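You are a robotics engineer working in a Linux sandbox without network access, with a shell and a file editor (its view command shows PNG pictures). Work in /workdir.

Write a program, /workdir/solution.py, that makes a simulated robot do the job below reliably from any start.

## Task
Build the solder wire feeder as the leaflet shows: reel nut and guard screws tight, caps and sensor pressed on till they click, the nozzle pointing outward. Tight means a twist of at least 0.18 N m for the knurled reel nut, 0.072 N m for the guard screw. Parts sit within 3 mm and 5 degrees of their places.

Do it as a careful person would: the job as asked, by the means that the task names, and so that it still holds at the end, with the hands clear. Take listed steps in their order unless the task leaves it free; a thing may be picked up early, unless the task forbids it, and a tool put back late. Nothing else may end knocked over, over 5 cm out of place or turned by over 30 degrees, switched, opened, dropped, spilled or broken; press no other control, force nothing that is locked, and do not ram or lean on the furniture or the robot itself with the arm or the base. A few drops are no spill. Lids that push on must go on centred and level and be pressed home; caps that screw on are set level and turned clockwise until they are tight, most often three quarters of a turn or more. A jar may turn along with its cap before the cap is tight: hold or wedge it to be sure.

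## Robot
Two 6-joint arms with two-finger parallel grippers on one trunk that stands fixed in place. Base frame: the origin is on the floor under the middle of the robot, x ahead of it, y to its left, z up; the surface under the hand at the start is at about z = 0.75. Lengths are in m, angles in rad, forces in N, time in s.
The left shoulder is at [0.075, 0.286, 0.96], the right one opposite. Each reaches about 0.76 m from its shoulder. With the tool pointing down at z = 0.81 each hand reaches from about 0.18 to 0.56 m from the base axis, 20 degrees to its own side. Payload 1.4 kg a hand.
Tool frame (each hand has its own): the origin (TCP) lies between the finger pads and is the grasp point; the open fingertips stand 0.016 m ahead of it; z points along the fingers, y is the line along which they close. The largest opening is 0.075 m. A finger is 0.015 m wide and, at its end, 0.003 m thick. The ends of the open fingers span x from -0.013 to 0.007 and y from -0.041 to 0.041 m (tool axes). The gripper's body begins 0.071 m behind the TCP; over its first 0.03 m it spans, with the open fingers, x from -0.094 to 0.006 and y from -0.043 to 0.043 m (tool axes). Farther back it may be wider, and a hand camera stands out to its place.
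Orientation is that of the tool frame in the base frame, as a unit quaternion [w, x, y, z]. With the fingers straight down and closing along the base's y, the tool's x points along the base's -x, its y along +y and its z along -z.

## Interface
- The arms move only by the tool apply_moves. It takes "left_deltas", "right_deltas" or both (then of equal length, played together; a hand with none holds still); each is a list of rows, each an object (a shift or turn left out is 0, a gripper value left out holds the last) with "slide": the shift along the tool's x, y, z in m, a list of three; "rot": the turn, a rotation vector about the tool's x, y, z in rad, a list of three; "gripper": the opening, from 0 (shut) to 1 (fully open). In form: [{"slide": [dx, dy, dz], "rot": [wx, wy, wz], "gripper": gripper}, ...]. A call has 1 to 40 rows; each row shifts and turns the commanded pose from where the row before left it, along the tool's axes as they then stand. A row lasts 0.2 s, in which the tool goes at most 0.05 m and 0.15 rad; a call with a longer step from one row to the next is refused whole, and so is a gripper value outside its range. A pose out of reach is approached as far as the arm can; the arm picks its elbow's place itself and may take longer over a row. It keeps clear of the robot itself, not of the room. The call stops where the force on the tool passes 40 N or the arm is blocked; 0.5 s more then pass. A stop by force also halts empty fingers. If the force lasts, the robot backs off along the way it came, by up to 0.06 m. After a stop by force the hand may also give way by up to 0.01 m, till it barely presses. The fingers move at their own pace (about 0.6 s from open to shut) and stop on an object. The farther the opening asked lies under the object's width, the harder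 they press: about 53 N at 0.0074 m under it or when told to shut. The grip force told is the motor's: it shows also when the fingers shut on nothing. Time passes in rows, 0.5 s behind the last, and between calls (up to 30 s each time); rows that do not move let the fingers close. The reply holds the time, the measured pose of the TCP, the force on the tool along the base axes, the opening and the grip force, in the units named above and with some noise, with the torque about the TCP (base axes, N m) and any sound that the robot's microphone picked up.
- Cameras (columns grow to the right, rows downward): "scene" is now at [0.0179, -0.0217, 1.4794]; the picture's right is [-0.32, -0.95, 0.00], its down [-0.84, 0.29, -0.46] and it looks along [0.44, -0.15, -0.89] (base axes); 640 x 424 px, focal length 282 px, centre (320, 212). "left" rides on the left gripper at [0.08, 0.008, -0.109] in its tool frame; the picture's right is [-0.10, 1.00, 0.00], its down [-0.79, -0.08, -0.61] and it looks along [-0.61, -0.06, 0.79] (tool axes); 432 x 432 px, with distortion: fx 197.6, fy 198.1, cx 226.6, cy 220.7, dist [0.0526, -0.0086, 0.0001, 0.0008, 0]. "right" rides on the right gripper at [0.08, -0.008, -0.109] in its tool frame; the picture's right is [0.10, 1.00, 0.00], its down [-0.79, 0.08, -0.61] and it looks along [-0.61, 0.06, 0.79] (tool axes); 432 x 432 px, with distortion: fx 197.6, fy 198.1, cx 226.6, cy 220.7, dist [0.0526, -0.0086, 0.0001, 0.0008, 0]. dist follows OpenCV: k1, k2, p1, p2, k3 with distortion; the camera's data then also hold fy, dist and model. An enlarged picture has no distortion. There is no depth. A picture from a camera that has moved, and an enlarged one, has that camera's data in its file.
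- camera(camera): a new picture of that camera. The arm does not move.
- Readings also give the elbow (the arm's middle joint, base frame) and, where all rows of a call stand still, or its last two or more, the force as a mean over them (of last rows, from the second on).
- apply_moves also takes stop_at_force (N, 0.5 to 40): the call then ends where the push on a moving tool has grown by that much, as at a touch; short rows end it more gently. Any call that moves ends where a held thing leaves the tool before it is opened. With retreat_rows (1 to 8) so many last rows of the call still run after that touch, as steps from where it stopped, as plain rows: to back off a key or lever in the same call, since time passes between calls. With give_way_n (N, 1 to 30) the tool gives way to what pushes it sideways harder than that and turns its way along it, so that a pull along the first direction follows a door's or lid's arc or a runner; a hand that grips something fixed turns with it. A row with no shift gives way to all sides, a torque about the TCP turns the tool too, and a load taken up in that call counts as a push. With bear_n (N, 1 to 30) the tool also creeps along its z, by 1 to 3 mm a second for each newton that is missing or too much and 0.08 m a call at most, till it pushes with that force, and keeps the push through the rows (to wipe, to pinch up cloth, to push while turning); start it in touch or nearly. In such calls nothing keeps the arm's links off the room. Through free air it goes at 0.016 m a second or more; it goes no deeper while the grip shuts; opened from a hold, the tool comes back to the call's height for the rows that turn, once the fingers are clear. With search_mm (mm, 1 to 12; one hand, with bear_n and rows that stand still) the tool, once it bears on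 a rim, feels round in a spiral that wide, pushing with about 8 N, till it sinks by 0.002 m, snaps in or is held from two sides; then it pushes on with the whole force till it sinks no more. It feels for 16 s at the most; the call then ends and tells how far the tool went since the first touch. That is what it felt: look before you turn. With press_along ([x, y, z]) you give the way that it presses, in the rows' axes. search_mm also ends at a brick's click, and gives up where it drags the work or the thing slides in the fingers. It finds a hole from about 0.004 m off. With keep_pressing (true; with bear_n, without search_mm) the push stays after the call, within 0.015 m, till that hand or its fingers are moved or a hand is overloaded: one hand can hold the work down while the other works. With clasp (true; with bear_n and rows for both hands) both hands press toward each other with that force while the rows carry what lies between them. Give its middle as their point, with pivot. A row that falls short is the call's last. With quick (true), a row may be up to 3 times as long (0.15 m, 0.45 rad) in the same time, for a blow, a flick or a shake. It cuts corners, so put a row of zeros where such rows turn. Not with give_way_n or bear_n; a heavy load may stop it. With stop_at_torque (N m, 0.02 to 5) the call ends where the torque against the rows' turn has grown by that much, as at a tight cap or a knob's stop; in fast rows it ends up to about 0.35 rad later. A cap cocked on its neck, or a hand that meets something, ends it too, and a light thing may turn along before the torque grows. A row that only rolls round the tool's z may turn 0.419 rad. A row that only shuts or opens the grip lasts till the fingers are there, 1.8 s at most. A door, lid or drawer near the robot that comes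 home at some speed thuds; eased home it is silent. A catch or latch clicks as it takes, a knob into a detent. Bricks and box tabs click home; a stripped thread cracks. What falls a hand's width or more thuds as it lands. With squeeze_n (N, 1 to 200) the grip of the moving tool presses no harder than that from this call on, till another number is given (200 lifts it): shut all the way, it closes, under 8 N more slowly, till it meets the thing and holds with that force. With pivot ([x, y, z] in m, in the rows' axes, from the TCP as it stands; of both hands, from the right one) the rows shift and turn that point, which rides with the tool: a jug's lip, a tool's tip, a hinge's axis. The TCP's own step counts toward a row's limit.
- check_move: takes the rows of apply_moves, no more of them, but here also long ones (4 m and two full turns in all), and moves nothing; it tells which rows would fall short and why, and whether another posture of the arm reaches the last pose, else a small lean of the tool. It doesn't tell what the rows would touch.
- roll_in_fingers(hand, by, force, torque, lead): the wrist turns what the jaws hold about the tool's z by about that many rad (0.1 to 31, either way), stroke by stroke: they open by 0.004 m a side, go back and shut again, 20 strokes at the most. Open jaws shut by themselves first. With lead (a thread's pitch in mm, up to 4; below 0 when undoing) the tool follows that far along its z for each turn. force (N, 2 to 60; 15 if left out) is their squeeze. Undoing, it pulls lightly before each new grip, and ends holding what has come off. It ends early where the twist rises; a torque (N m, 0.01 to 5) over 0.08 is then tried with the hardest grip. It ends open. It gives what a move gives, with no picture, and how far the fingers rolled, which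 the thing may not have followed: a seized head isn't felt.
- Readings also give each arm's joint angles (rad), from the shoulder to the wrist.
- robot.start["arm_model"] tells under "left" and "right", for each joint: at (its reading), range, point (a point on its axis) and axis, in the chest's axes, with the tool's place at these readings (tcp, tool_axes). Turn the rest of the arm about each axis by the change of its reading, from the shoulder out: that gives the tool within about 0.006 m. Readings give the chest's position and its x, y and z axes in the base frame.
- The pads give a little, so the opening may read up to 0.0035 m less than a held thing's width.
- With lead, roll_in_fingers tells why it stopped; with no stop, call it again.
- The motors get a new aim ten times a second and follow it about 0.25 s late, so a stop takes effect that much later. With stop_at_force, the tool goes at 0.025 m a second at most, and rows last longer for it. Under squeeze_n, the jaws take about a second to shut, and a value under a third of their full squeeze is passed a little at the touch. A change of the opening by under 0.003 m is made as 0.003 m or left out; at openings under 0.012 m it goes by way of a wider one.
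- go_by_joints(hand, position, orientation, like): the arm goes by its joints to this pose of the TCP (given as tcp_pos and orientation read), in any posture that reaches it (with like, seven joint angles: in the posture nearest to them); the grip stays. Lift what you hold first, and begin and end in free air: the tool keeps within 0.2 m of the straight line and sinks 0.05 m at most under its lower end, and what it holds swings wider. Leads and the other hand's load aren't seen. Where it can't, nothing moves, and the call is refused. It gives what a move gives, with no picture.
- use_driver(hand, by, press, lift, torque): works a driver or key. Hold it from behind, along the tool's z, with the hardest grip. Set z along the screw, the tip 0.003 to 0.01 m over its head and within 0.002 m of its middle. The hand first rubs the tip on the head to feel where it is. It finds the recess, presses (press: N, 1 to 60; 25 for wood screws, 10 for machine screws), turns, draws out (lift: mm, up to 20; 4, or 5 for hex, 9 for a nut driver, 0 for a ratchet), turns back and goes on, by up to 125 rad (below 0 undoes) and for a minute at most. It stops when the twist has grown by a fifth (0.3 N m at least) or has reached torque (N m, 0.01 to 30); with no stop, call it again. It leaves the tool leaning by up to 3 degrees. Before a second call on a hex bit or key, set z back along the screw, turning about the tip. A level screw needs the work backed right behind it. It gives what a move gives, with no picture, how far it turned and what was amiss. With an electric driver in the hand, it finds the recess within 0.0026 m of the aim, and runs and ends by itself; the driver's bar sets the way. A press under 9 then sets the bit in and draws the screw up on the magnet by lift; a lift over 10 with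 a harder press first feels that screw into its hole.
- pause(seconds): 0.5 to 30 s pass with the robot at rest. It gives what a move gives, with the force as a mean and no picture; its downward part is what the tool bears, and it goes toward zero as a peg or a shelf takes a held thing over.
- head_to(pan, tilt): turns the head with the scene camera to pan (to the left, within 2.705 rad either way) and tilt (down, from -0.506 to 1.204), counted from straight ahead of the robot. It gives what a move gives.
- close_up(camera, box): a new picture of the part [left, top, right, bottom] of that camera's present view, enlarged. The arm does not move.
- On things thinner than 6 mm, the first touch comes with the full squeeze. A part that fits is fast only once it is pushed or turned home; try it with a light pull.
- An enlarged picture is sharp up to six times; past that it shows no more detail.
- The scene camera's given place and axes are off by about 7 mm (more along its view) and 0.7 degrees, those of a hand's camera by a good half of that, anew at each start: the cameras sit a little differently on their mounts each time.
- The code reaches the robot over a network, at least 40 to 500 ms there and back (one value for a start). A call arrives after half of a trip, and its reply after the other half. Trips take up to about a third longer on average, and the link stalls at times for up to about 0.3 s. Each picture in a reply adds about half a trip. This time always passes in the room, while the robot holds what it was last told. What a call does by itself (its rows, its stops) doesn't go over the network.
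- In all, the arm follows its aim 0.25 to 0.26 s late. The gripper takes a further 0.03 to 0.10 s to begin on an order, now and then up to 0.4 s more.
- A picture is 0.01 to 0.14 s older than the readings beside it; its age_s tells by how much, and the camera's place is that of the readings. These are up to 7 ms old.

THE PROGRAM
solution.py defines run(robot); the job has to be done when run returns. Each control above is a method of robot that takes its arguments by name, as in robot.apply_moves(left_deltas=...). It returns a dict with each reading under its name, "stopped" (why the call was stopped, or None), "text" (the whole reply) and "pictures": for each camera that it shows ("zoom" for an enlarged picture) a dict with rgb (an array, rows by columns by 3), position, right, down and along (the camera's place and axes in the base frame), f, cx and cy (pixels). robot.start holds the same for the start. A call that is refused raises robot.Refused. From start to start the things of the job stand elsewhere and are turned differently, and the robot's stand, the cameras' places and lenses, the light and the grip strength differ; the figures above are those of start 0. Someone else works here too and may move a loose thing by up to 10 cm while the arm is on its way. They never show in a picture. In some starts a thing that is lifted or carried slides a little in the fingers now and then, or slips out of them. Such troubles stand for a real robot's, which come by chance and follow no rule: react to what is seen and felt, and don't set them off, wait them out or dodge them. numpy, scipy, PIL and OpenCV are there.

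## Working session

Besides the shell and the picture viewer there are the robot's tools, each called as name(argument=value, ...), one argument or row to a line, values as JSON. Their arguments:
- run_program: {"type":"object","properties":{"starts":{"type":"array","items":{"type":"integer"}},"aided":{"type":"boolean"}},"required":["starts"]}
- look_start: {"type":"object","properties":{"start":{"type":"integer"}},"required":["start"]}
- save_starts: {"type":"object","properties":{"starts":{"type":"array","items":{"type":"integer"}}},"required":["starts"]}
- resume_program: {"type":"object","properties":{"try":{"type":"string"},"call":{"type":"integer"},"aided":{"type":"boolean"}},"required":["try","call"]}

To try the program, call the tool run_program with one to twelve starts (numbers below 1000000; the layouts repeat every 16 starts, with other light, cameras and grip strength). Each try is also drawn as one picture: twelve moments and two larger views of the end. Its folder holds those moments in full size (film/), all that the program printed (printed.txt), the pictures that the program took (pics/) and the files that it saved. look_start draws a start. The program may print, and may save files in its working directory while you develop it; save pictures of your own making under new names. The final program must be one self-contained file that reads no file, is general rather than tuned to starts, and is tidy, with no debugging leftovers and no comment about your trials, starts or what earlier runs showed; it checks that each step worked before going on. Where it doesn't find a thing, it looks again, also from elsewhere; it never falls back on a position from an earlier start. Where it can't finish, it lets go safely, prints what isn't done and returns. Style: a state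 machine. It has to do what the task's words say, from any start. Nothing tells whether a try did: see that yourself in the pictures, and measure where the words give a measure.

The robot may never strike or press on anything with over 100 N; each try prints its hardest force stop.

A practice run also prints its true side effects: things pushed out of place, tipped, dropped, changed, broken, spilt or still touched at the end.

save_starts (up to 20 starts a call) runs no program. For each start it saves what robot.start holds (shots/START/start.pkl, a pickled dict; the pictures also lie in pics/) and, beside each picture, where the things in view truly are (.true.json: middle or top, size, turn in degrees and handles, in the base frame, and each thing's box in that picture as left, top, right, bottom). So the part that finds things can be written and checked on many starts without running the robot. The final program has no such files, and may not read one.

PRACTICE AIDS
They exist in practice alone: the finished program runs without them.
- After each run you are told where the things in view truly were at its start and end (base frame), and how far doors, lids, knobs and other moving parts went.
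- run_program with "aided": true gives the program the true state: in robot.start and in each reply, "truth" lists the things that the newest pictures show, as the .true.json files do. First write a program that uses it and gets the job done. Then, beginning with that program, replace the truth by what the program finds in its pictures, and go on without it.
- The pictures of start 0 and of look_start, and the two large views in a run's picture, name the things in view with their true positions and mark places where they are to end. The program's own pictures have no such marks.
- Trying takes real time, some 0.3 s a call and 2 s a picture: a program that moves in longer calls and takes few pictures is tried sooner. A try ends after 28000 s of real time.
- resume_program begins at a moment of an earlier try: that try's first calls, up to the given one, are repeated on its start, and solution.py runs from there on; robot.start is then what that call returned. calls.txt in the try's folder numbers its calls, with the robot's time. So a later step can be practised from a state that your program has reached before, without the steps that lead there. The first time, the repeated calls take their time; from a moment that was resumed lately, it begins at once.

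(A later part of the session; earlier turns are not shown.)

```bash
cd /workdir && cat src/c_view.py src/d_models.py
```

```text
# ---------------------------------------------------------------- pictures

def disc(radius):
    return cv2.getStructuringElement(cv2.MORPH_ELLIPSE, (2 * radius + 1,) * 2)


def grown(mask, pixels):
    change = cv2.dilate if pixels > 0 else cv2.erode
    return change(np.uint8(mask), disc(abs(round(pixels)))) > 0


def blobs(mask, least):
    """The outlines of the patches of at least that many pixels, largest first."""
    outlines = cv2.findContours(np.uint8(mask), cv2.RETR_LIST, cv2.CHAIN_APPROX_NONE)[0]
    outer = [line[:, 0] for line in outlines if -cv2.contourArea(line, True) >= least]
    return sorted(outer, key=cv2.contourArea, reverse=True)


class View:
    """An undistorted picture and the pose of its camera."""

    def __init__(self, picture, camera):
        self.rgb, self.camera = np.float32(picture["rgb"]), camera
        self.f, self.centre = picture["f"], np.array([picture["cx"], picture["cy"]]) - 0.5
        self.size = np.array(self.rgb.shape[1::-1])

    @property
    def eye(self):
        return self.camera[:3, 3]

    def pixel(self, points):
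        seen = apply(inv(self.camera), points)
        return seen[..., :2] / seen[..., 2:].clip(1e-3) * self.f + self.centre

    def ray(self, pixels):
        flat = (np.asarray(pixels, float) - self.centre) / self.f
        return np.concatenate([flat, np.ones_like(flat[..., :1])], -1) @ self.camera[:3, :3].T

    def on_level(self, pixels, z):
        ray = self.ray(pixels)
        return self.eye + ray * (z - self.eye[2]) / ray[..., 2:].clip(None, -1e-3)

    def holds(self, pixels, border=0):
        return ((pixels > border) & (pixels < self.size - 1 - border)).all(-1)

    def scale(self, point):
        """Pixels to the metre at that point."""
        return self.f / max(apply(inv(self.camera), point)[2], 0.02)

    def cover(self, clouds, grow=0):
        """The pixels covered by the convex hull of each cloud of points."""
        out = np.zeros(self.rgb.shape[:2], np.uint8)
        for cloud in clouds:
            cloud = cloud[apply(inv(self.camera), cloud)[:, 2] > 0.01]
            if len(cloud) > 2:
                cv2.fillConvexPoly(out, cv2.convexHull(np.int32(self.pixel(cloud).clip(-2e4, 2e4) * 8)), 1, shift=3)
        return grown(out, grow)

    def mask(self, things, grow=0):
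        return self.cover([apply(frame, solid) for shape, frame, *_ in things for solid in shape.corners], grow)

    @cached_property
    def tone(self):
        return cv2.GaussianBlur(np.sqrt(self.rgb + 6) * 16, (0, 0), 0.9)

    @cached_property
    def directions(self):
        """Per pixel, the doubled angle of the edge there, as a vector no longer than 1."""
        gx, gy = (cv2.Sobel(self.tone, cv2.CV_32F, *d) / 8 for d in ((1, 0), (0, 1)))
        xx, yy, xy = (gx * gx).sum(2), (gy * gy).sum(2), (gx * gy).sum(2)
        return np.dstack([xx - yy, 2 * xy]) / (xx + yy + 25)[..., None]

    @cached_property
    def tints(self):
        """Per pixel, the logs of green over red, of green over blue and of the brightness."""
        red, green, blue = cv2.split(np.log(cv2.GaussianBlur(self.rgb, (0, 0), 1.0) + 8))
        return np.dstack([green - red, green - blue, (red + green + blue) / 3])

    @cached_property
    def green(self):
        """Which pixels show the bare green bench top."""
        over_red, over_blue = self.tints[..., 0], self.tints[..., 1]
        likely = (over_blue > -0.08) & (over_blue < 0.5)
        sample = over_red[likely & (over_red > 0.25)]
        return likely & (over_red > 0.6 * (np.median(sample) if sample.size else 0.45))

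    def from_above(self, low, high, level, step):
        """This picture as a camera at the same place would take it looking straight down on a patch of a level."""
        x, y = np.meshgrid(np.arange(low[0], high[0], step), np.arange(high[1], low[1], -step))
        source = self.rgb if step * self.scale((x.mean(), y.mean(), level)) < 2 else cv2.blur(self.rgb, (3, 3))
        rgb = cv2.remap(source, np.float32(self.pixel(np.dstack([x, y, 0 * x + level]))), None, cv2.INTER_LINEAR)
        lens = dict(f=(self.eye[2] - level) / step, cx=(self.eye[0] - low[0]) / step + 0.5,
                    cy=(high[1] - self.eye[1]) / step + 0.5)
        return View(dict(lens, rgb=rgb), shift(*self.eye) @ rx(pi))

    def cut(self, low, high):
        """The part of this view between two corners, in pixels."""
        low, high = np.int32(low).clip(0, self.size - 2), np.int32(high).clip(2, self.size)
        part = copy(self)
        for name in ("rgb", "tone", "directions", "tints", "green"):
            setattr(part, name, getattr(self, name)[low[1]:high[1], low[0]:high[0]])
        part.centre, part.size = self.centre - low, high - low
        return part

    def outline(self, shape, frame, others=(), most=700):
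        """Visible edge points of a shape: in its own frame, in pixels, with their normals and lengths."""
        index = shape.edges(apply(inv(frame), self.eye))
        points = apply(frame, shape.point[index])
        keep = self.holds(self.pixel(points), 3)
        for other, where, margin in others:
            back = inv(where)
            keep[keep] = ~other.hides(apply(back, self.eye), apply(back, points[keep]), margin)
        index, points = index[keep], points[keep]
        step = len(index) // most + 1
        index, points = index[::step], points[::step]
        pixels = self.pixel(points)
        way = self.pixel(points + shape.tangent[index] @ frame[:3, :3].T * 1e-4) - pixels
        length = norm(way, axis=1) * 1e4 * shape.length[index] * step
        return shape.point[index], pixels, unit(way)[:, ::-1] * (1, -1), length

    def nearest_edges(self, pixels, normals, reach):
        """Offset along each normal to the likeliest edge, and that edge's strength from 0 to 1."""
        half = int(2.5 * reach) + 3
        steps = np.arange(-half, half + 1)
        line = pixels[:, None] + steps[:, None] * normals[:, None]
        profile = 0
        for aside in (-1.2, 0, 1.2):
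            at = np.float32(line + aside * (normals[:, None, ::-1] * (1, -1)))
            profile += cv2.remap(self.tone, at, None, cv2.INTER_LINEAR, borderMode=cv2.BORDER_REPLICATE) / 3
        slope = norm(profile[:, 2:] - profile[:, :-2], axis=2) / 2
        before, middle, after = slope[:, :-2], slope[:, 1:-1], slope[:, 2:]
        strength = middle ** 2 / (middle ** 2 + 25) * (middle >= before) * (middle > after)
        offset = steps[2:-2] + (before - after) / (2 * (before - 2 * middle + after)).clip(None, -1e-6)
        offset = np.where(strength > 0, offset, steps[2:-2])
        best = (strength * middle ** 0.5 * np.exp(-0.5 * (offset / reach) ** 2)).argmax(1)
        rows = np.arange(len(pixels))
        return offset[rows, best], strength[rows, best]


def slide_match(view, shape, frame, others, span):
    """Shift a shape across the line of sight, by up to span, to where its edges fit best."""
    _, pixels, normals, length = view.outline(shape, frame, others)
    if len(pixels) < 8:
        return frame, 0.0
    middle = apply(frame, shape.middle)
    scale = view.scale(middle)
    radius = int(min(span * scale, 260)) + 2
    low = pixels.min(0).astype(int) - 1
    high = np.minimum(pixels.max(0).astype(int) + 3, view.size)
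    stencil = np.zeros((high[1] - low[1], high[0] - low[0], 2), np.float32)
    doubled = np.c_[normals[:, 0] ** 2 - normals[:, 1] ** 2, 2 * normals[:, 0] * normals[:, 1]]
    column, row = np.int32(pixels - low + 0.5).T
    np.add.at(stencil, (row, column), doubled * length[:, None] / length.sum())
    flow = cv2.warpAffine(view.directions, np.c_[np.eye(2), radius - low], (high - low + 2 * radius).tolist(),
                          flags=cv2.INTER_NEAREST)
    score = cv2.matchTemplate(flow, stencil, cv2.TM_CCORR)
    steps = np.arange(-radius, radius + 1)
    score = cv2.GaussianBlur(score, (0, 0), 1.2) * (1 - 0.25 * (steps ** 2 + steps[:, None] ** 2) / radius ** 2)
    _, best, _, place = cv2.minMaxLoc(score)
    move = view.camera[:3, :2] @ (np.array(place) - radius) / scale
    return shift(*move) @ frame, best


class Fit:
    """A shape's pose, fitted to the edges in one or more views.

    leeway is the doubt about the expected pose: along and about the given axes."""

    def __init__(self, views, shape, start, leeway, others=(), expected=None, axes=np.eye(3), reach=7.0):
        expected = start if expected is None else expected
        prior = np.diag(1 / np.square(leeway))
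        self.pose, self.quality, self.length = start, 0.0, 0.0
        self.doubt = inv(prior)
        grain = np.clip(0.2 * MM * views[0].scale(apply(start, shape.middle)), 1, 1.6)
        for width in np.r_[np.geomspace(reach, 1.6 * grain, 6), np.array([1.4, 1.2, 1.2]) * grain]:
            middle = apply(self.pose, shape.middle)
            slopes, offsets, strengths, lengths = [], [], [], []
            for view in views:
                points, pixels, normals, length = view.outline(shape, self.pose, others)
                if len(points) < 4:
                    continue
                offset, strength = view.nearest_edges(pixels, normals, width)
                points = apply(self.pose, points)
                depth = apply(inv(view.camera), points)[:, 2:]
                pull = np.c_[normals * view.f, -((pixels - view.centre) * normals).sum(1)] / depth
                pull = pull @ view.camera[:3, :3].T
                slopes.append(np.c_[pull @ axes, np.cross(points - middle, pull) @ axes])
                offsets.append(offset)
                strengths.append(strength)
                lengths.append(length)
            if not slopes:
                return
            slope, offset, strength, length = map(np.concatenate, (slopes, offsets, strengths, lengths))
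            drift = np.r_[(middle - apply(expected, shape.middle)) @ axes,
                          rotvec(self.pose[:3, :3] @ expected[:3, :3].T) @ axes]
            step = np.zeros(6)
            for _ in range(4):
                miss = (offset - slope @ step) / (0.6 * width)
                weight = strength * length / 12 / (1 + miss ** 2) ** 2 / (0.5 * width) ** 2
                normal = slope.T @ (slope * weight[:, None]) + prior
                step = np.linalg.solve(normal, slope.T @ (weight * offset) - prior @ drift)
            self.pose = pose(rot(axes @ step[3:]), middle + axes @ step[:3]) @ shift(*-middle) @ self.pose
        self.doubt = inv(normal)
        self.length = length.sum()
        matched = abs(offset - slope @ step) < 1.5 * grain
        self.quality = (length * np.minimum(2 * strength, 1) * matched).sum() / self.length

    @property
    def merit(self):
        return self.quality * np.sqrt(self.length)



# ---------------------------------------------------------------- the kit (mm)

DECK = 46
SPINDLE, CONNECTOR, INLET_POCKET, NOZZLE_POCKET = (-76, 0), (-24, 0), (10, 0), (84, 0)
ROUND_SHAFT, HEX_SHAFT = (46, -12.3), (46, 12.3)
POSTS = (46, -36), (46, 36)


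def chassis_shape():
    solids = [np.vstack([rectangle(230, 96, DECK - 0.8, corner=5), rectangle(228.4, 94.4, DECK, corner=4.2)]),
              cylinder(28, DECK, DECK + 2, SPINDLE), cylinder(16, DECK, DECK + 54.5, SPINDLE, 1),
              cylinder(8, DECK + 52.5, DECK + 66, SPINDLE, 1), block(7.7, 13.6, DECK, DECK + 8, CONNECTOR, 0.8)]
    marks = [rectangle(16.2, 24.2, DECK, at) for at in (INLET_POCKET, NOZZLE_POCKET)]
    marks.append(circle(6, DECK + 66.01, SPINDLE))
    for shaft, post in zip((ROUND_SHAFT, HEX_SHAFT), POSTS):
        solids += [cylinder(14, DECK, DECK + 4, shaft), cylinder(7, DECK, DECK + 23.5, shaft, 1),
                   np.vstack([circle(10, DECK, post), cylinder(10, DECK, DECK + 32.5, post, 1)])]
        marks += [circle(5.3, DECK + 32.5, post), circle(5, DECK + 23.5, shaft)]
    return Shape(solids, marks, [block(226, 92, 0, DECK - 2)], spacing=1.5)


def finger_shape(side):
    """One finger in the tool frame, with the jaws shut."""
    seam = [(-30.1, 0.7, -10.8), (4.8, 0.7, -10.8), (5.2, 2, -10.8), (5.2, 7.7, -10.8), (-26.1, 5.7, -10.8)]
    tip = [(4.8, -0.1, 16), (-5.5, -0.1, 16), (5.1, 1.3, 16.7), (5.1, 2.9, 16.7), (-5.5, 2.9, 16.1), (-18.5, 0.3, 4.2)]
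    root = [(-52.7, 1.6, -40), (4.8, 1.6, -40), (5.2, 2.9, -40), (5.2, 19.8, -40), (-48.7, 13.8, -40)]
    return [np.array(seam + end) * (1, side, 1) + (2.2, 0, 0) for end in (tip, root)]


@lru_cache(64)
def jaws_shape(width):
    """The fingers at an opening in mm; their bases and the gripper's body only hide things."""
    bases = [np.vstack([rectangle(72, 18, -40, (-28, side * (width / 2 + 11))),
                        rectangle(72, 38, -56, (-28, side * (width / 2 + 19))),
                        rectangle(72, 60, -71, (-28, side * (width / 2 + 5)))]) for side in (1, -1)]
    shape = Shape([solid + (0, side * width / 2, 0) for side in (1, -1) for solid in finger_shape(side)],
                  hidden=bases + [block(102, 90, -110, -60, (-43, 0))], spacing=0.7)
    shape.keep((abs(shape.point[:, 2] + 10.8 * MM) > 1e-6) & (shape.point[:, 2] > -34 * MM))
    return shape


def ring_shape(diameter, height, bevel, *rims):
    marks = [circle(rim, height) for rim in rims] + [circle(rim, 0)[::-1] for rim in rims]
    return Shape([cylinder(diameter, 0, height, bevel=bevel)], marks)


def along_x(points, z):
    """Points given about the z axis, laid along a level axis at that height."""
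    return apply(shift(0, 0, z) @ ry(pi / 2), points)


CHASSIS = chassis_shape()
DECK_PLATE = Shape([block(230, 96, DECK - 1, DECK)], spacing=3)
TOOL_STAND = Shape([block(70, 191, 0, 71, (0, -42)), block(42, 42, 117, 226, (0, 0), 4, 6),
                    cylinder(29, 95, 197, (0, -83), 5, 16), block(33, 83, 0, 20, (-100, -7), 1.5),
                    block(22, 111, 0, 2, (-100, -7))], spacing=2.5)


def upright(frame):
    return frame[2, 2] > 0.9


ROUND = 24
X, Y = np.eye(3)[:2]


class Kind:
    """A kind of part, upright on its origin.

    colour: typical log ratios of green to red, green to blue and brightness, against the bench's.
    folds: in how many turned places it looks and works the same.
    holds: the line along which the fingers close (None for any diameter), the width there and the place that
    comes 5 mm behind the fingertips; the best first.
    rests: which of its axes may point up when it lies about, the usual one first.
    tilt_cost: how much it matters that the hand is upright when it is fitted."""

    def __init__(self, name, shape, colour, folds, holds, rests=(UP, X), tilt_cost=2.0):
        self.name, self.shape, self.colour, self.folds = name, shape, np.array(colour), folds
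        self.holds = [(axis, width * MM, np.array(place) * MM) for axis, width, place in holds]
        self.ups, self.tilt_cost = [unit(np.array(up, float)) for up in rests], tilt_cost
        self.rests = [self.resting(up) for up in self.ups]

    def yaws(self, frame):
        """The turns to try when looking for it in that rest."""
        return radians(np.arange(0, 360 / self.folds - 4 if upright(frame) else 360, 6 if self.shape.radius > 0.05 else 12))

    def mismatch(self, colour):
        """How far a colour is from this kind's; about 1 is usual."""
        spread = (0.09, 0.09, 0.3) + 0.2 * abs(self.colour - (-0.47, -0.11, 0)) * (1, 1, 0)
        return norm((colour - self.colour) / spread)

    def resting(self, up):
        """Its pose when it lies over the origin with that axis up."""
        frame = pose(turn_onto(up, UP)) @ shift(*-self.shape.middle)
        return shift(0, 0, -apply(frame, self.shape.cloud)[:, 2].min()) @ frame

    def nearest_turn(self, frame, other):
        """Of the poses that look the same as this one, that nearest to the other."""
        turn = frame[:3, :3].T @ other[:3, :3]
        spin = np.arctan2(turn[1, 0] - turn[0, 1], turn[0, 0] + turn[1, 1]) * (abs(frame[2, 2]) > 0.9)
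        return frame @ rz(spin if self.folds == ROUND else spin - wrap(spin, 2 * pi / self.folds))

    def closings(self, up):
        """The holds, with their ranks, whose fingers close level when it lies in that rest."""
        diameters = apply(rz(radians(np.arange(0, 180, 15))), X) if abs(up[2]) > 0.9 else [unit(np.cross(up, UP))]
        return [(rank, line, width, place) for rank, (axis, width, place) in enumerate(self.holds)
                for line in (diameters if axis is None else [axis]) if abs(line @ up) < 0.25]

    def steadiness(self, up, axis):
        """How far it can lean about a level axis in that rest and still fall back."""
        rest = self.resting(up)
        cloud = apply(rest, self.shape.cloud)
        foot = cloud[cloud[:, 2] < 0.3 * MM] @ np.cross(axis, UP)
        return np.arctan2(np.ptp(foot) / 2, apply(rest, self.shape.middle)[2])

    def rests_from(self, up):
        """The known rest nearest to that one, and those that it may be turned into on the way to upright."""
        now = max(self.ups, key=lambda other: other @ up)
        return [now] + [other for other in self.ups if other[2] > now[2] + 0.1]


def ring(name, shape, colour, depth, folds=ROUND, **more):
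    diameter = (shape.high - shape.low)[0] / MM
    return Kind(name, shape, colour, folds, [(None, diameter, (0, 0, depth))], **more)


DISC = ring("brake disc", ring_shape(40, 8, 0.4, 18), (-0.83, 0.21, -0.13), 6.8)
COLLAR = ring("collar", ring_shape(32, 10, 0.6, 18), (-0.78, -0.78, 0), 7.2)
NUT = ring("reel nut", ring_shape(28, 15, 0.7, 10.2, 27.2), (-0.48, -0.15, -0.85), 9)
PINCH_ROLLER = ring("pinch roller", ring_shape(24, 12, 0.8, 9, 14.7), (-1.2, -0.05, -0.24), 7.5)
DRIVE_ROLLER = ring("drive roller", Shape([cylinder(24, 0, 12, bevel=0.3)], [
    circle(11.8, 12, sides=6), circle(23.35, 12), circle(11.8, 0, sides=6)[::-1]]), (-0.63, 0.75, 0), 7.5, 6)
REEL = ring("reel", Shape([cylinder(56, 34, 36, bevel=0.3), cylinder(56, 0, 2, bevel=0.3), cylinder(47.5, 2, 34)],
                          [circle(18.2, 36), circle(18.2, 0)[::-1]]), (-0.48, -0.09, 0.7), 33)
CAP = ring("roller cap", Shape([np.vstack([circle(12.4, 0), circle(13, 0.3), circle(13, 8.8), circle(10.6, 10)])],
                               [circle(10.6, 10), circle(8.5, 0)[::-1]], spacing=0.7),
           (-0.47, -0.11, 0.58), 7.5, rests=(UP, X, -UP))
INLET = Kind("inlet guide", Shape([block(14, 22, 0, 28, bevel=0.7, corner=0.7)], boxes=1), (-0.68, 1.25, 0), 2,
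             [(X, 14, (0, 0, 19)), (Y, 22, (0, 0, 19)), (UP, 28, (0, 0, 14))], (UP, X, Y, -UP))
NOZZLE = Kind("nozzle", Shape([block(14, 22, 0, 28, bevel=0.7, corner=0.7),
                               along_x(np.vstack([circle(5, 10, sides=16), circle(2.4, 30, sides=16)]), 19.5)],
                              hidden=[along_x(cylinder(9, 7, 10, sides=6), 19.5)], boxes=1), (-0.44, -0.12, -0.62), 1,
              [(Y, 22, (0, 0, 19)), (UP, 28, (0, 0, 14)), (X, 14, (0, 0, 29.5)), (X, 14, (0, 0, 6))],
              (UP, (-0.62, 0, 0.78), X, Y, -Y, (-0.3, 0, -0.95), -UP))
SENSOR = Kind("sensor", Shape([block(16, 28, 0, 12, bevel=0.7, corner=0.7)] +
                              [block(16, 10, 12, 22, (0, y), 1.1, 1.1) for y in (9, -9)],
                              [circle(3.1, 22.2, (0, y)) for y in (9, -9)], boxes=3), (-0.46, -0.14, 0.23), 2,
              [(X, 16, (0, 0, 11)), (Y, 28, (0, 0, 11)), (UP, 22, (0, 0, 11))], (X, UP, Y, -UP))
GUARD = Kind("guard", Shape([block(46, 92, 0, 8, bevel=0.3, corner=4.7)],
                            [rectangle(28, 44.4, 8), rectangle(28, 44.4, 0)[::-1]] +
                            [circle(5.4, 8, (0, y)) for y in (36, -36)] +
                            [circle(11, 0, (0, y))[::-1] for y in (36, -36)]), (-1.0, 0.72, 0.04), 2,
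             [(X, 46, (0, 0, 7)), (Y, 23.8, (0, 34.1, 7)), (Y, 23.8, (0, -34.1, 7))], (UP, X, -UP))
SCREW = Kind("guard screw", Shape([np.vstack([circle(d, z, sides=16) for d, z in ((9.1, 12), (9.1, 14.9), (7.4, 16))]),
                                   np.vstack([circle(3.3, 0), circle(4.9, 0.9), circle(4.9, 12)])],
                                  [circle(7.4, 16), circle(5.9, 16)], spacing=0.5), (-0.36, -0.09, 0.06), ROUND,
             [(None, 9, (0, 0, 13.6)), (UP, 16.5, (0, 0, 8))], [(1, 0, 0.2), -UP], tilt_cost=1.0)


class Step:
    """A part's place on the chassis. Its foot meets the chassis at entry and ends at seat, in mm over the deck.

    A part with a pitch is let go at start and turned down from there to that torque; one that clicks is pressed."""

    def __init__(self, kind, at, entry, seat, clicks=False, start=None, pitch=0.0, torque=0.0):
        self.kind, self.at, self.clicks, self.pitch, self.torque = kind, at, clicks, pitch, torque
        self.entry, self.seat, self.start = entry * MM, seat * MM, (seat if start is None else start) * MM
        self.rise = (66 * MM if at == SPINDLE else self.entry) - self.start + 0.012

    def place(self, chassis, height):
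        return chassis @ shift(*np.multiply((*self.at, DECK), MM)) @ shift(z=height)

    def goals(self, chassis):
        return self.place(chassis, self.start) @ rz(np.arange(self.kind.folds) * 2 * pi / self.kind.folds)


STEPS = [Step(PINCH_ROLLER, ROUND_SHAFT, 23.5, 4), Step(DRIVE_ROLLER, HEX_SHAFT, 23.5, 4),
         Step(CAP, ROUND_SHAFT, 23.5, 16.5, clicks=True), Step(CAP, HEX_SHAFT, 23.5, 16.5, clicks=True),
         Step(SENSOR, CONNECTOR, 8, 0, clicks=True), Step(INLET, INLET_POCKET, 0, -8), Step(NOZZLE, NOZZLE_POCKET, 0, -8),
         Step(GUARD, (46, 0), 32.5, 30),
         *(Step(SCREW, post, 38, 26, start=30, pitch=0.8, torque=0.12) for post in POSTS),
         Step(DISC, SPINDLE, 54.5, 2), Step(REEL, SPINDLE, 54.5, 10), Step(COLLAR, SPINDLE, 54.5, 46),
         Step(NUT, SPINDLE, 66, 56, start=62, pitch=1.25, torque=0.3)]
KINDS = DISC, COLLAR, NUT, PINCH_ROLLER, DRIVE_ROLLER, REEL, CAP, INLET, NOZZLE, SENSOR, GUARD, SCREW
```

```bash
cd /workdir && cat src/e_find.py src/f_arm.py
```

```text
# ---------------------------------------------------------------- finding things

def sweep(view, shape, frame, yaws, span, others=()):
    """The places near a pose where a shape matches at each of some turns about its origin, best first."""
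    found = [slide_match(view, shape, turned(frame, rz(yaw), frame[:3, 3]), others, span) for yaw in yaws]
    return [frame for frame, _ in sorted(found, key=lambda match: -match[1])]


def best_fit(view, shape, guesses, leeway, span, others=(), reach=10):
    fits = []
    for guess in guesses:
        start, _ = slide_match(view, shape, guess, others, span)
        rough = Fit([view], shape, start, leeway, others, reach=reach)
        fits.append(Fit([view], shape, rough.pose, leeway, others, expected=start, reach=4))
    return max(fits, key=lambda fit: fit.quality)


SURVEY_LEEWAY = (0.02, 0.02, 0.012, 0.012, 0.012, 0.1)


def find_chassis(coarse, fine, level, others):
    middle = coarse.on_level(coarse.size / 2, level)
    plates = sweep(coarse, DECK_PLATE, shift(*middle), radians(np.arange(0, 180, 3)), 0.65)[:2]
    guesses = [plate @ rz(yaw) for plate in plates for yaw in (0, pi)]
    return best_fit(fine, CHASSIS, guesses, SURVEY_LEEWAY, 0.01, others)


def find_tool_stand(coarse, fine, level):
    yellow = blobs((coarse.tints[..., 1] > 0.9) & (coarse.tints[..., 0] > -0.4), 100)
    if not yellow:
        return None
    driver = coarse.on_level(yellow[0].mean(0), level + 0.17) - 0.17 * UP
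    guesses = sweep(coarse, TOOL_STAND, shift(*driver), radians(np.arange(0, 360, 5)), 0.04)[:2]
    return best_fit(fine, TOOL_STAND, guesses, SURVEY_LEEWAY, 0.01)


def bench_outline(view, level):
    """The corners of the convex part of the bench top that this view shows."""
    patches = blobs(grown(grown(view.green, -3), 3), 0.03 * view.green.size)
    return view.on_level(cv2.convexHull(np.vstack(patches))[:, 0], level)


def colour_of(view, inside):
    """The tints of the pixels inside that aren't bench, against those of the bench around them."""
    own, around = inside & ~view.green, view.green & ~inside
    if own.sum() < 6 or around.sum() < 6:
        return None
    return np.median(view.tints[own], axis=0) - np.median(view.tints[around], axis=0)


def likeness(view, kind, fit, others):
    """How well a part lying on the bench in the fitted pose explains the picture, from 0 to 1."""
    part, mm = [(kind.shape, fit.pose)], view.scale(fit.pose[:3, 3]) * MM
    inside, known = view.mask(part, -0.4 * mm), view.mask(others, 1.5 * mm)
    ring = view.mask(part, 3.5 * mm) & ~view.mask(part, 1.5 * mm) & ~known
    if (inside & ~known).sum() > 0.25 * inside.sum():
        inside &= ~known
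    colour = colour_of(view, inside)
    if colour is None or not ring.any():
        return 0.0
    filled = min(1.0, (~view.green[inside]).mean() / 0.65)
    shown = min(1.0, fit.length / (view.outline(kind.shape, fit.pose)[3].sum() + 1) / 0.5)
    return fit.quality * filled * shown * view.green[ring].mean() / (1 + (kind.mismatch(colour) / 3) ** 4)


def fit_lying(view, kind, frame, span, others, height_doubt=0.003, yaws=None):
    """A part near that pose on the bench, at whatever turn: its likeness and pose."""
    middle, level = apply(frame, kind.shape.middle), apply(frame, kind.shape.cloud)[:, 2].min()
    half = (kind.shape.radius + span + 0.008) * view.scale(middle)
    view = view.cut(view.pixel(middle) - half, view.pixel(middle) + half)
    matches = [slide_match(view, kind.shape, turned(frame, rz(yaw), middle), others, span)
               for yaw in (kind.yaws(frame) if yaws is None else yaws)]
    likeliest = [match for match, _ in sorted(matches, key=lambda one: -one[1])[:3]]
    leeway = (0.01, 0.01, height_doubt, 0.008, 0.008, 1e-4 if kind.folds == ROUND and upright(frame) else 0.2)
    reach, fits = np.clip(1.5 * MM * view.scale(middle), 3, 10), []
    for guess in [standing(view, kind.shape, match, level) for match in likeliest] + [likeliest[0], matches[0][0]]:
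        start, _ = slide_match(view, kind.shape, guess, others, 0.002)
        expected = standing(view, kind.shape, start, level)
        rough = Fit([view], kind.shape, start, leeway, others, expected, reach=reach)
        fits.append(Fit([view], kind.shape, rough.pose, leeway, others, expected, reach=4))
    fit = max(fits, key=lambda one: one.merit)
    return likeness(view, kind, fit, others), fit.pose


def fit_held(view, kind, expected, tool, others):
    """A part between the fingers: near where it is expected, or wherever it has slid or swung to."""
    def refined(start, slide, swing):
        leeway = (slide, 0.0005, slide, 0.008, swing, 0.05 if kind.folds == 6 else 0.008)
        rough = Fit([view], kind.shape, start, leeway, others, axes=tool[:3, :3], reach=14)
        return Fit([view], kind.shape, rough.pose, leeway, others, start, tool[:3, :3], reach=4)

    pads = apply(tool, (0, 0, 0.01))
    swung = [turned(expected, pose(rot(angle * tool[:3, 1])), pads) for angle in radians(np.arange(-40, 41, 8))]
    matches = sorted((slide_match(view, kind.shape, frame, others, 0.008) for frame in swung), key=lambda one: -one[1])
    slid = max((refined(frame, 0.004, 0.1) for frame, _ in matches[:3]), key=lambda fit: fit.quality)
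    plain = max((refined(frame, 0.002, 0.02) for frame in (expected, slide_match(view, kind.shape, expected, others, 0.005)[0])),
                key=lambda fit: fit.quality)
    return slid if slid.quality > plain.quality + 0.07 else plain


def standing(view, shape, frame, level):
    """That pose, slid along the line of sight till the shape stands on that level."""
    ray = apply(frame, shape.middle) - view.eye
    return shift(*ray * (level - apply(frame, shape.cloud)[:, 2].min()) / min(ray[2], -0.01)) @ frame


def within_reach(point):
    return min(norm(point[:2] - shoulder(side)[:2]) for side in (1, -1)) < 0.72 and abs(point[1]) < 0.68


def find_parts(view, kinds, bench, others):
    """The parts of these kinds on the bench outline, as (likeness, kind, pose), and the mask of what is left."""
    level, found, others, tried = bench[0, 2], [], list(others), set()
    mm = view.scale(view.on_level(view.size / 2, level)) * MM
    for _ in range(2):
        left = view.cover([bench], -1.5 * mm) & ~view.green & ~view.mask(others, 2 * mm)
        for patch in blobs(left, 12 * mm ** 2):
            if patch.tobytes() in tried or np.ptp(patch, axis=0).max() > 150 * mm or not within_reach(
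                    view.on_level(patch.mean(0), level)):
                continue
            tried.add(patch.tobytes())
            best = max(readings_of(view, kinds, patch, level, others), key=lambda one: one[0], default=(0,))
            if best[0] > 0.4:
                found.append(best)
                others.append((best[1].shape, best[2], 0.0))
    return sorted(found, key=lambda one: -one[0]), left & ~view.mask(others, 2 * mm)


def readings_of(view, kinds, patch, level, others):
    """What a patch in the picture may be."""
    low, high = patch.min(0), patch.max(0)
    near = view.cut(low - 25, high + 25)
    inside = cv2.fillPoly(np.zeros(near.green.shape, np.uint8), [np.int32(patch + near.centre - view.centre)], 1)
    colour = colour_of(near, inside > 0)
    for kind in kinds:
        if colour is None or kind.mismatch(colour) > 4:
            continue
        for rest in kind.rests:
            height = apply(rest, kind.shape.middle)[2]
            frame = shift(*view.on_level((low + high) / 2, level + height) - apply(rest, kind.shape.middle)) @ rest
            size = cv2.contourArea(cv2.convexHull(np.float32(view.pixel(apply(frame, kind.shape.cloud)))))
            if 0.2 < inside.sum() / size < 2.5:
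                span = abs(norm(high - low) / 2 / view.scale(frame[:3, 3]) - kind.shape.radius) + 0.005
                score, place = fit_lying(view, kind, frame, span, others)
                yield score, kind, place


# ---------------------------------------------------------------- the arms

SIDES = {"right": 1, "left": -1}
LIMITS = np.array([(-1.2, 2.2), (-1.535, 2.059), (0.42, 3.054), (-1.535, 1.535), (0.035, 3.106), (-2.059, 2.059)])
PARKED = np.array([-1.0, 0.0, 1.65, 1.45, pi / 2, -0.5])
UPPER_ARM, FOREARM, WRIST_DROP, WRIST = 0.264, (0.245, 0, 0.06), 0.074, (-0.044, 0, -0.1663)
DOWN = ry(pi)
FULLY_OPEN = 0.075
ROW_SLIDE, ROW_TURN, MOST_ROWS = 0.049, 0.148, 40


def shoulder(side):
    return np.array([0.06, -side * 0.3, 0.96])


def forward(side, joints):
    q = np.moveaxis(joints, -1, 0)
    return (shift(*shoulder(side)) @ rz(side * q[0]) @ shift(0.02) @ ry(q[1]) @ shift(z=UPPER_ARM) @ ry(q[2] - pi / 2)
            @ shift(*FOREARM) @ ry(q[3] - pi / 2) @ shift(z=-WRIST_DROP) @ rx(side * (pi / 2 - q[4]))
            @ rz(-side * q[5]) @ shift(*WRIST) @ DOWN)


def inverse(side, tools):
    """Joint angles for tool poses; a pose out of reach gives angles beyond the limits."""
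    wrist = apply(tools, WRIST) - shoulder(side)
    swing, fore = heading(wrist), norm(FOREARM)
    m = rz(-swing) @ tools @ DOWN
    pitch = np.arctan2(m[..., 0, 2], m[..., 2, 2])
    out = norm(wrist[..., :2], axis=-1) - 0.02 + WRIST_DROP * sin(pitch)
    up = wrist[..., 2] + WRIST_DROP * cos(pitch)
    span = np.hypot(out, up).clip(0.02, UPPER_ARM + fore - 1e-6)
    lift = np.arctan2(out, up) - np.arccos((UPPER_ARM ** 2 + span ** 2 - fore ** 2) / (2 * UPPER_ARM * span))
    elbow = (np.arccos((span ** 2 - UPPER_ARM ** 2 - fore ** 2) / (2 * UPPER_ARM * fore))
             + np.arctan2(FOREARM[2], FOREARM[0]))
    return np.stack([side * swing, lift, elbow, pitch - lift - elbow + pi,
                     pi / 2 + side * np.arcsin(m[..., 1, 2].clip(-1, 1)),
                     -side * np.arctan2(m[..., 1, 0], m[..., 1, 1])], -1)


def slack(joints):
    """How far each joint is from its nearer limit."""
    return np.minimum(joints - LIMITS[:, 0], LIMITS[:, 1] - joints)


def pointing(azimuth, tilt):
    """The tool with its jaws closing level and its fingers tilted from straight down toward that azimuth."""
    return rz(azimuth) @ ry(-tilt) @ DOWN


def small_pose(values):
    return pose(rot(values[3:]), values[:3])


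def camera_pose(picture):
    axes = np.array([picture["right"], picture["down"], picture["along"]]).T
    return pose(Rotation.from_matrix(axes).as_matrix(), picture["position"])


class Link:
    """The robot and the latest of each of its readings."""

    def __init__(self, robot):
        self.robot, self.reply, self.clicks = robot, robot.start, 0

    def __call__(self, control, **arguments):
        reply = getattr(self.robot, control)(**arguments)
        self.reply = {**self.reply, **reply}
        self.clicks += any(line.startswith("heard") and ("snap" in line or "click" in line)
                           for line in reply["text"].splitlines())
        return reply


class Arm:
    """One arm. Poses are those of the real tool: the readings, corrected by offsets of the joints and the tool."""

    def __init__(self, link, name, calibration):
        self.link, self.name, self.side, self.calibration = link, name, SIDES[name], calibration
        self.lens = {key: value for key, value in link.reply["pictures"][name].items() if key != "rgb"}
        self.mount = self.given_mount = inv(self.read) @ camera_pose(self.lens)
        self.aim = self.read

    def reading(self, what):
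        return np.array(self.link.reply[f"{self.name}_{what}"])

    @property
    def offsets(self):
        return self.calibration.state[self.calibration.share(self.name)]

    @property
    def read(self):
        return pose(Rotation.from_quat(np.roll(self.reading("orientation"), -1)).as_matrix(), self.reading("tcp_pos"))

    @property
    def joints(self):
        return inverse(self.side, self.read)

    @property
    def width(self):
        return float(self.reading("gripper_width"))

    @property
    def tool(self):
        return self.tool_at(self.joints)

    def tool_at(self, joints, offsets=None):
        offsets = self.offsets if offsets is None else offsets
        return forward(self.side, joints + offsets[:6]) @ small_pose(offsets[6:])

    def solve(self, tools):
        return inverse(self.side, tools @ inv(small_pose(self.offsets[6:]))) - self.offsets[:6]

    def nearest(self, tools):
        return self.solve(tools).clip(LIMITS[:, 0] + 0.01, LIMITS[:, 1] - 0.01)

    def jaws(self, margin=0.5 * MM):
        return jaws_shape(round(self.width / MM)), self.tool, margin

    def line(self, start, end):
        """The joint angles along the straight way between two poses."""
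        return self.nearest(np.array([blend(start, end, share) for share in np.linspace(0, 1, 12)]))

    def rows(self, legs, pace=1.0):
        """Rows along legs of joint angles, eased at the ends of each; the aim moves on with them."""
        rows = []
        for leg in legs:
            poses = forward(self.side, leg)
            effort = np.cumsum([0] + [max(np.divide(gap(a, b), (ROW_SLIDE, ROW_TURN))) + 1e-9
                                      for a, b in zip(poses, poses[1:])])
            speed = np.ones(int(effort[-1] / pace + 1.6))
            speed[[0, -1]] = 0.45, 0.3
            marks = np.cumsum(speed) / speed.sum() * effort[-1]
            for goal in forward(self.side, np.array([np.interp(marks, effort, q) for q in leg.T]).T):
                count, start = int(max(np.divide(gap(self.aim, goal), (ROW_SLIDE, ROW_TURN)))) + 1, self.aim
                for k in range(count):
                    step = inv(self.aim) @ blend(start, goal, (k + 1) / count)
                    rows.append({"slide": step[:3, 3].tolist(), "rot": rotvec(step).tolist()})
                    self.aim = self.aim @ step
        return rows

    def play(self, rows, trust=0.3, **options):
        """Send rows; true if they all ran. The aim is then drawn toward the readings by the share trust."""
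        for first in range(0, len(rows), MOST_ROWS):
            reply = self.link("apply_moves", **{self.name + "_deltas": rows[first:first + MOST_ROWS]}, **options)
            short = "out of reach" in reply["text"]
            if reply["stopped"]:
                break
        self.aim = blend(self.aim, self.read, 1.0 if reply["stopped"] or short else trust)
        return not (reply["stopped"] or short)

    def travel(self, legs, opening=None, pace=1.0):
        rows = self.rows(legs, pace)
        if opening is not None:
            rows[0]["gripper"] = min(opening / FULLY_OPEN, 1.0)
        return self.play(rows)

    def glide(self, goal, pace=0.6, trust=0.3, **options):
        start = self.tool_at(inverse(self.side, self.aim))
        return self.play(self.rows([self.line(start, goal)], pace), trust, **options)

    def settle(self, goal, across, upward, tries=3):
        """Go to a pose in free air and correct what the soft joints leave; true if it got near."""
        for _ in range(tries):
            if not self.glide(goal):
                return False
            miss = self.tool[:3, 3] - goal[:3, 3]
            if norm(miss[:2]) < across and abs(miss[2]) < upward:
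                return True
            self.aim = blend(self.aim, self.read, 0.45)
        return norm(miss[:2]) < across + 1.5 * MM and abs(miss[2]) < upward + 1.5 * MM

    def touch_down(self, goal):
        """Go to a pose and on down till something holds the hand up; true if it does."""
        for depth in (2, 4.5, 7, 9.5, 12):
            self.glide(shift(z=-depth * MM) @ goal, 0.1, 0.0)
            if self.tool[2, 3] - goal[2, 3] + depth * MM > 3.2 * MM:
                return True
        return False

    def press(self, force, **options):
        """Bear straight down with that force."""
        below = inv(self.read) @ forward(self.side, self.solve(shift(z=-0.005) @ self.tool))
        return self.play([{}] * 3, 1.0, bear_n=force, press_along=unit(below[:3, 3]).tolist(), **options)

    def grip(self, opening, **options):
        self.play([{"gripper": float(np.clip(opening / FULLY_OPEN, 0, 1))}], 0.0, **options)
        return self.width

    def look(self, points, border=0.0):
        """An enlarged picture of these points and a border round them."""
        seen = apply(inv(self.tool @ self.mount), points)
        flat = seen[:, :2] / seen[:, 2:].clip(0.02)
        pixels = flat * (1 + self.lens["dist"][0] * (flat ** 2).sum(1, keepdims=True).clip(0, 2)) * self.lens["f"]
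        pixels = (pixels + (self.lens["cx"], self.lens["cy"])).clip(0, 432)
        half = int(np.clip(np.ptp(pixels, axis=0).max() / 2 + border * self.lens["f"] / seen[:, 2].mean(), 36, 200))
        u, v = np.clip((pixels.min(0) + pixels.max(0)) / 2, half, 432 - half).astype(int).tolist()
        picture = self.link("close_up", camera=self.name, box=[u - half, v - half, u + half, v + half])["pictures"]["zoom"]
        read = camera_pose(picture) @ inv(self.given_mount)
        self.link.reply[self.name + "_tcp_pos"] = read[:3, 3]
        self.link.reply[self.name + "_orientation"] = np.roll(Rotation.from_matrix(read[:3, :3]).as_quat(), 1)
        return View(picture, self.tool @ self.mount)

    def find_camera(self):
        """Work out how the camera sits from how it sees the open fingers."""
        views = [self.look(apply(self.tool, [(0, side * self.width / 2, -0.005)]), 0.03) for side in (1, -1)]
        jaws, tool, _ = self.jaws()
        start = blend(*(slide_match(view, jaws, tool, (), 0.008)[0] for view in views), 0.5)
        for reach in (14, 5):
            fit = Fit(views, jaws, start, (0.004,) * 3 + (0.006,) * 3, expected=tool, reach=reach)
            start = fit.pose
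        if fit.quality > 0.4:
            self.mount = inv(fit.pose) @ tool @ self.mount
        return fit.quality > 0.4


class Calibration:
    """A Kalman filter over both arms' offsets, the bench's level and the place of the chassis."""

    ARM_DOUBT = np.r_[radians([1.2, 0.7, 0.7, 2, 2, 2]), [0.003] * 3, [0.008] * 3]
    PLAY = np.r_[[0.0006] * 3, [0.0035] * 3]

    def __init__(self):
        self.state = np.r_[np.zeros(24), 0.75, 0, 0, 0]
        self.doubt = np.diag(np.r_[self.ARM_DOUBT, self.ARM_DOUBT, 0.003, 0, 0, 0] ** 2)

    @staticmethod
    def share(name):
        return slice(0, 12) if name == "right" else slice(12, 24)

    @property
    def level(self):
        return self.state[24]

    def chassis(self, state=None):
        level, x, y, yaw = (self.state if state is None else state)[24:]
        return shift(x, y, level) @ rz(yaw)

    def place_chassis(self, frame, distance, angle):
        self.state[25:] = *frame[:2, 3], heading(frame[:, 0])
        self.loosen(distance, angle)

    def loosen(self, distance, angle):
        self.doubt[25:, 25:] += np.diag(np.square([distance, distance, angle]))

    def learn(self, arm, fit):
        """Take in a fit of the chassis to a picture from where the arm stands."""
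        joints, seen, share = arm.joints, inv(arm.tool) @ fit.pose, self.share(arm.name)

        def miss(state):
            one, two = arm.tool_at(joints, state[share]) @ seen, self.chassis(state)
            return np.r_[apply(one, CHASSIS.middle) - apply(two, CHASSIS.middle), rotvec(one @ inv(two))]

        now = miss(self.state)
        slope = np.array([miss(self.state + step) - now for step in 1e-5 * np.eye(len(self.state))]).T / 1e-5
        play = slope[:, share][:, 6:] * self.PLAY
        gain = self.doubt @ slope.T @ inv(slope @ self.doubt @ slope.T + play @ play.T + 4 * fit.doubt)
        self.state -= gain @ now
        self.doubt -= gain @ slope @ self.doubt
        self.doubt = (self.doubt + self.doubt.T) / 2
```

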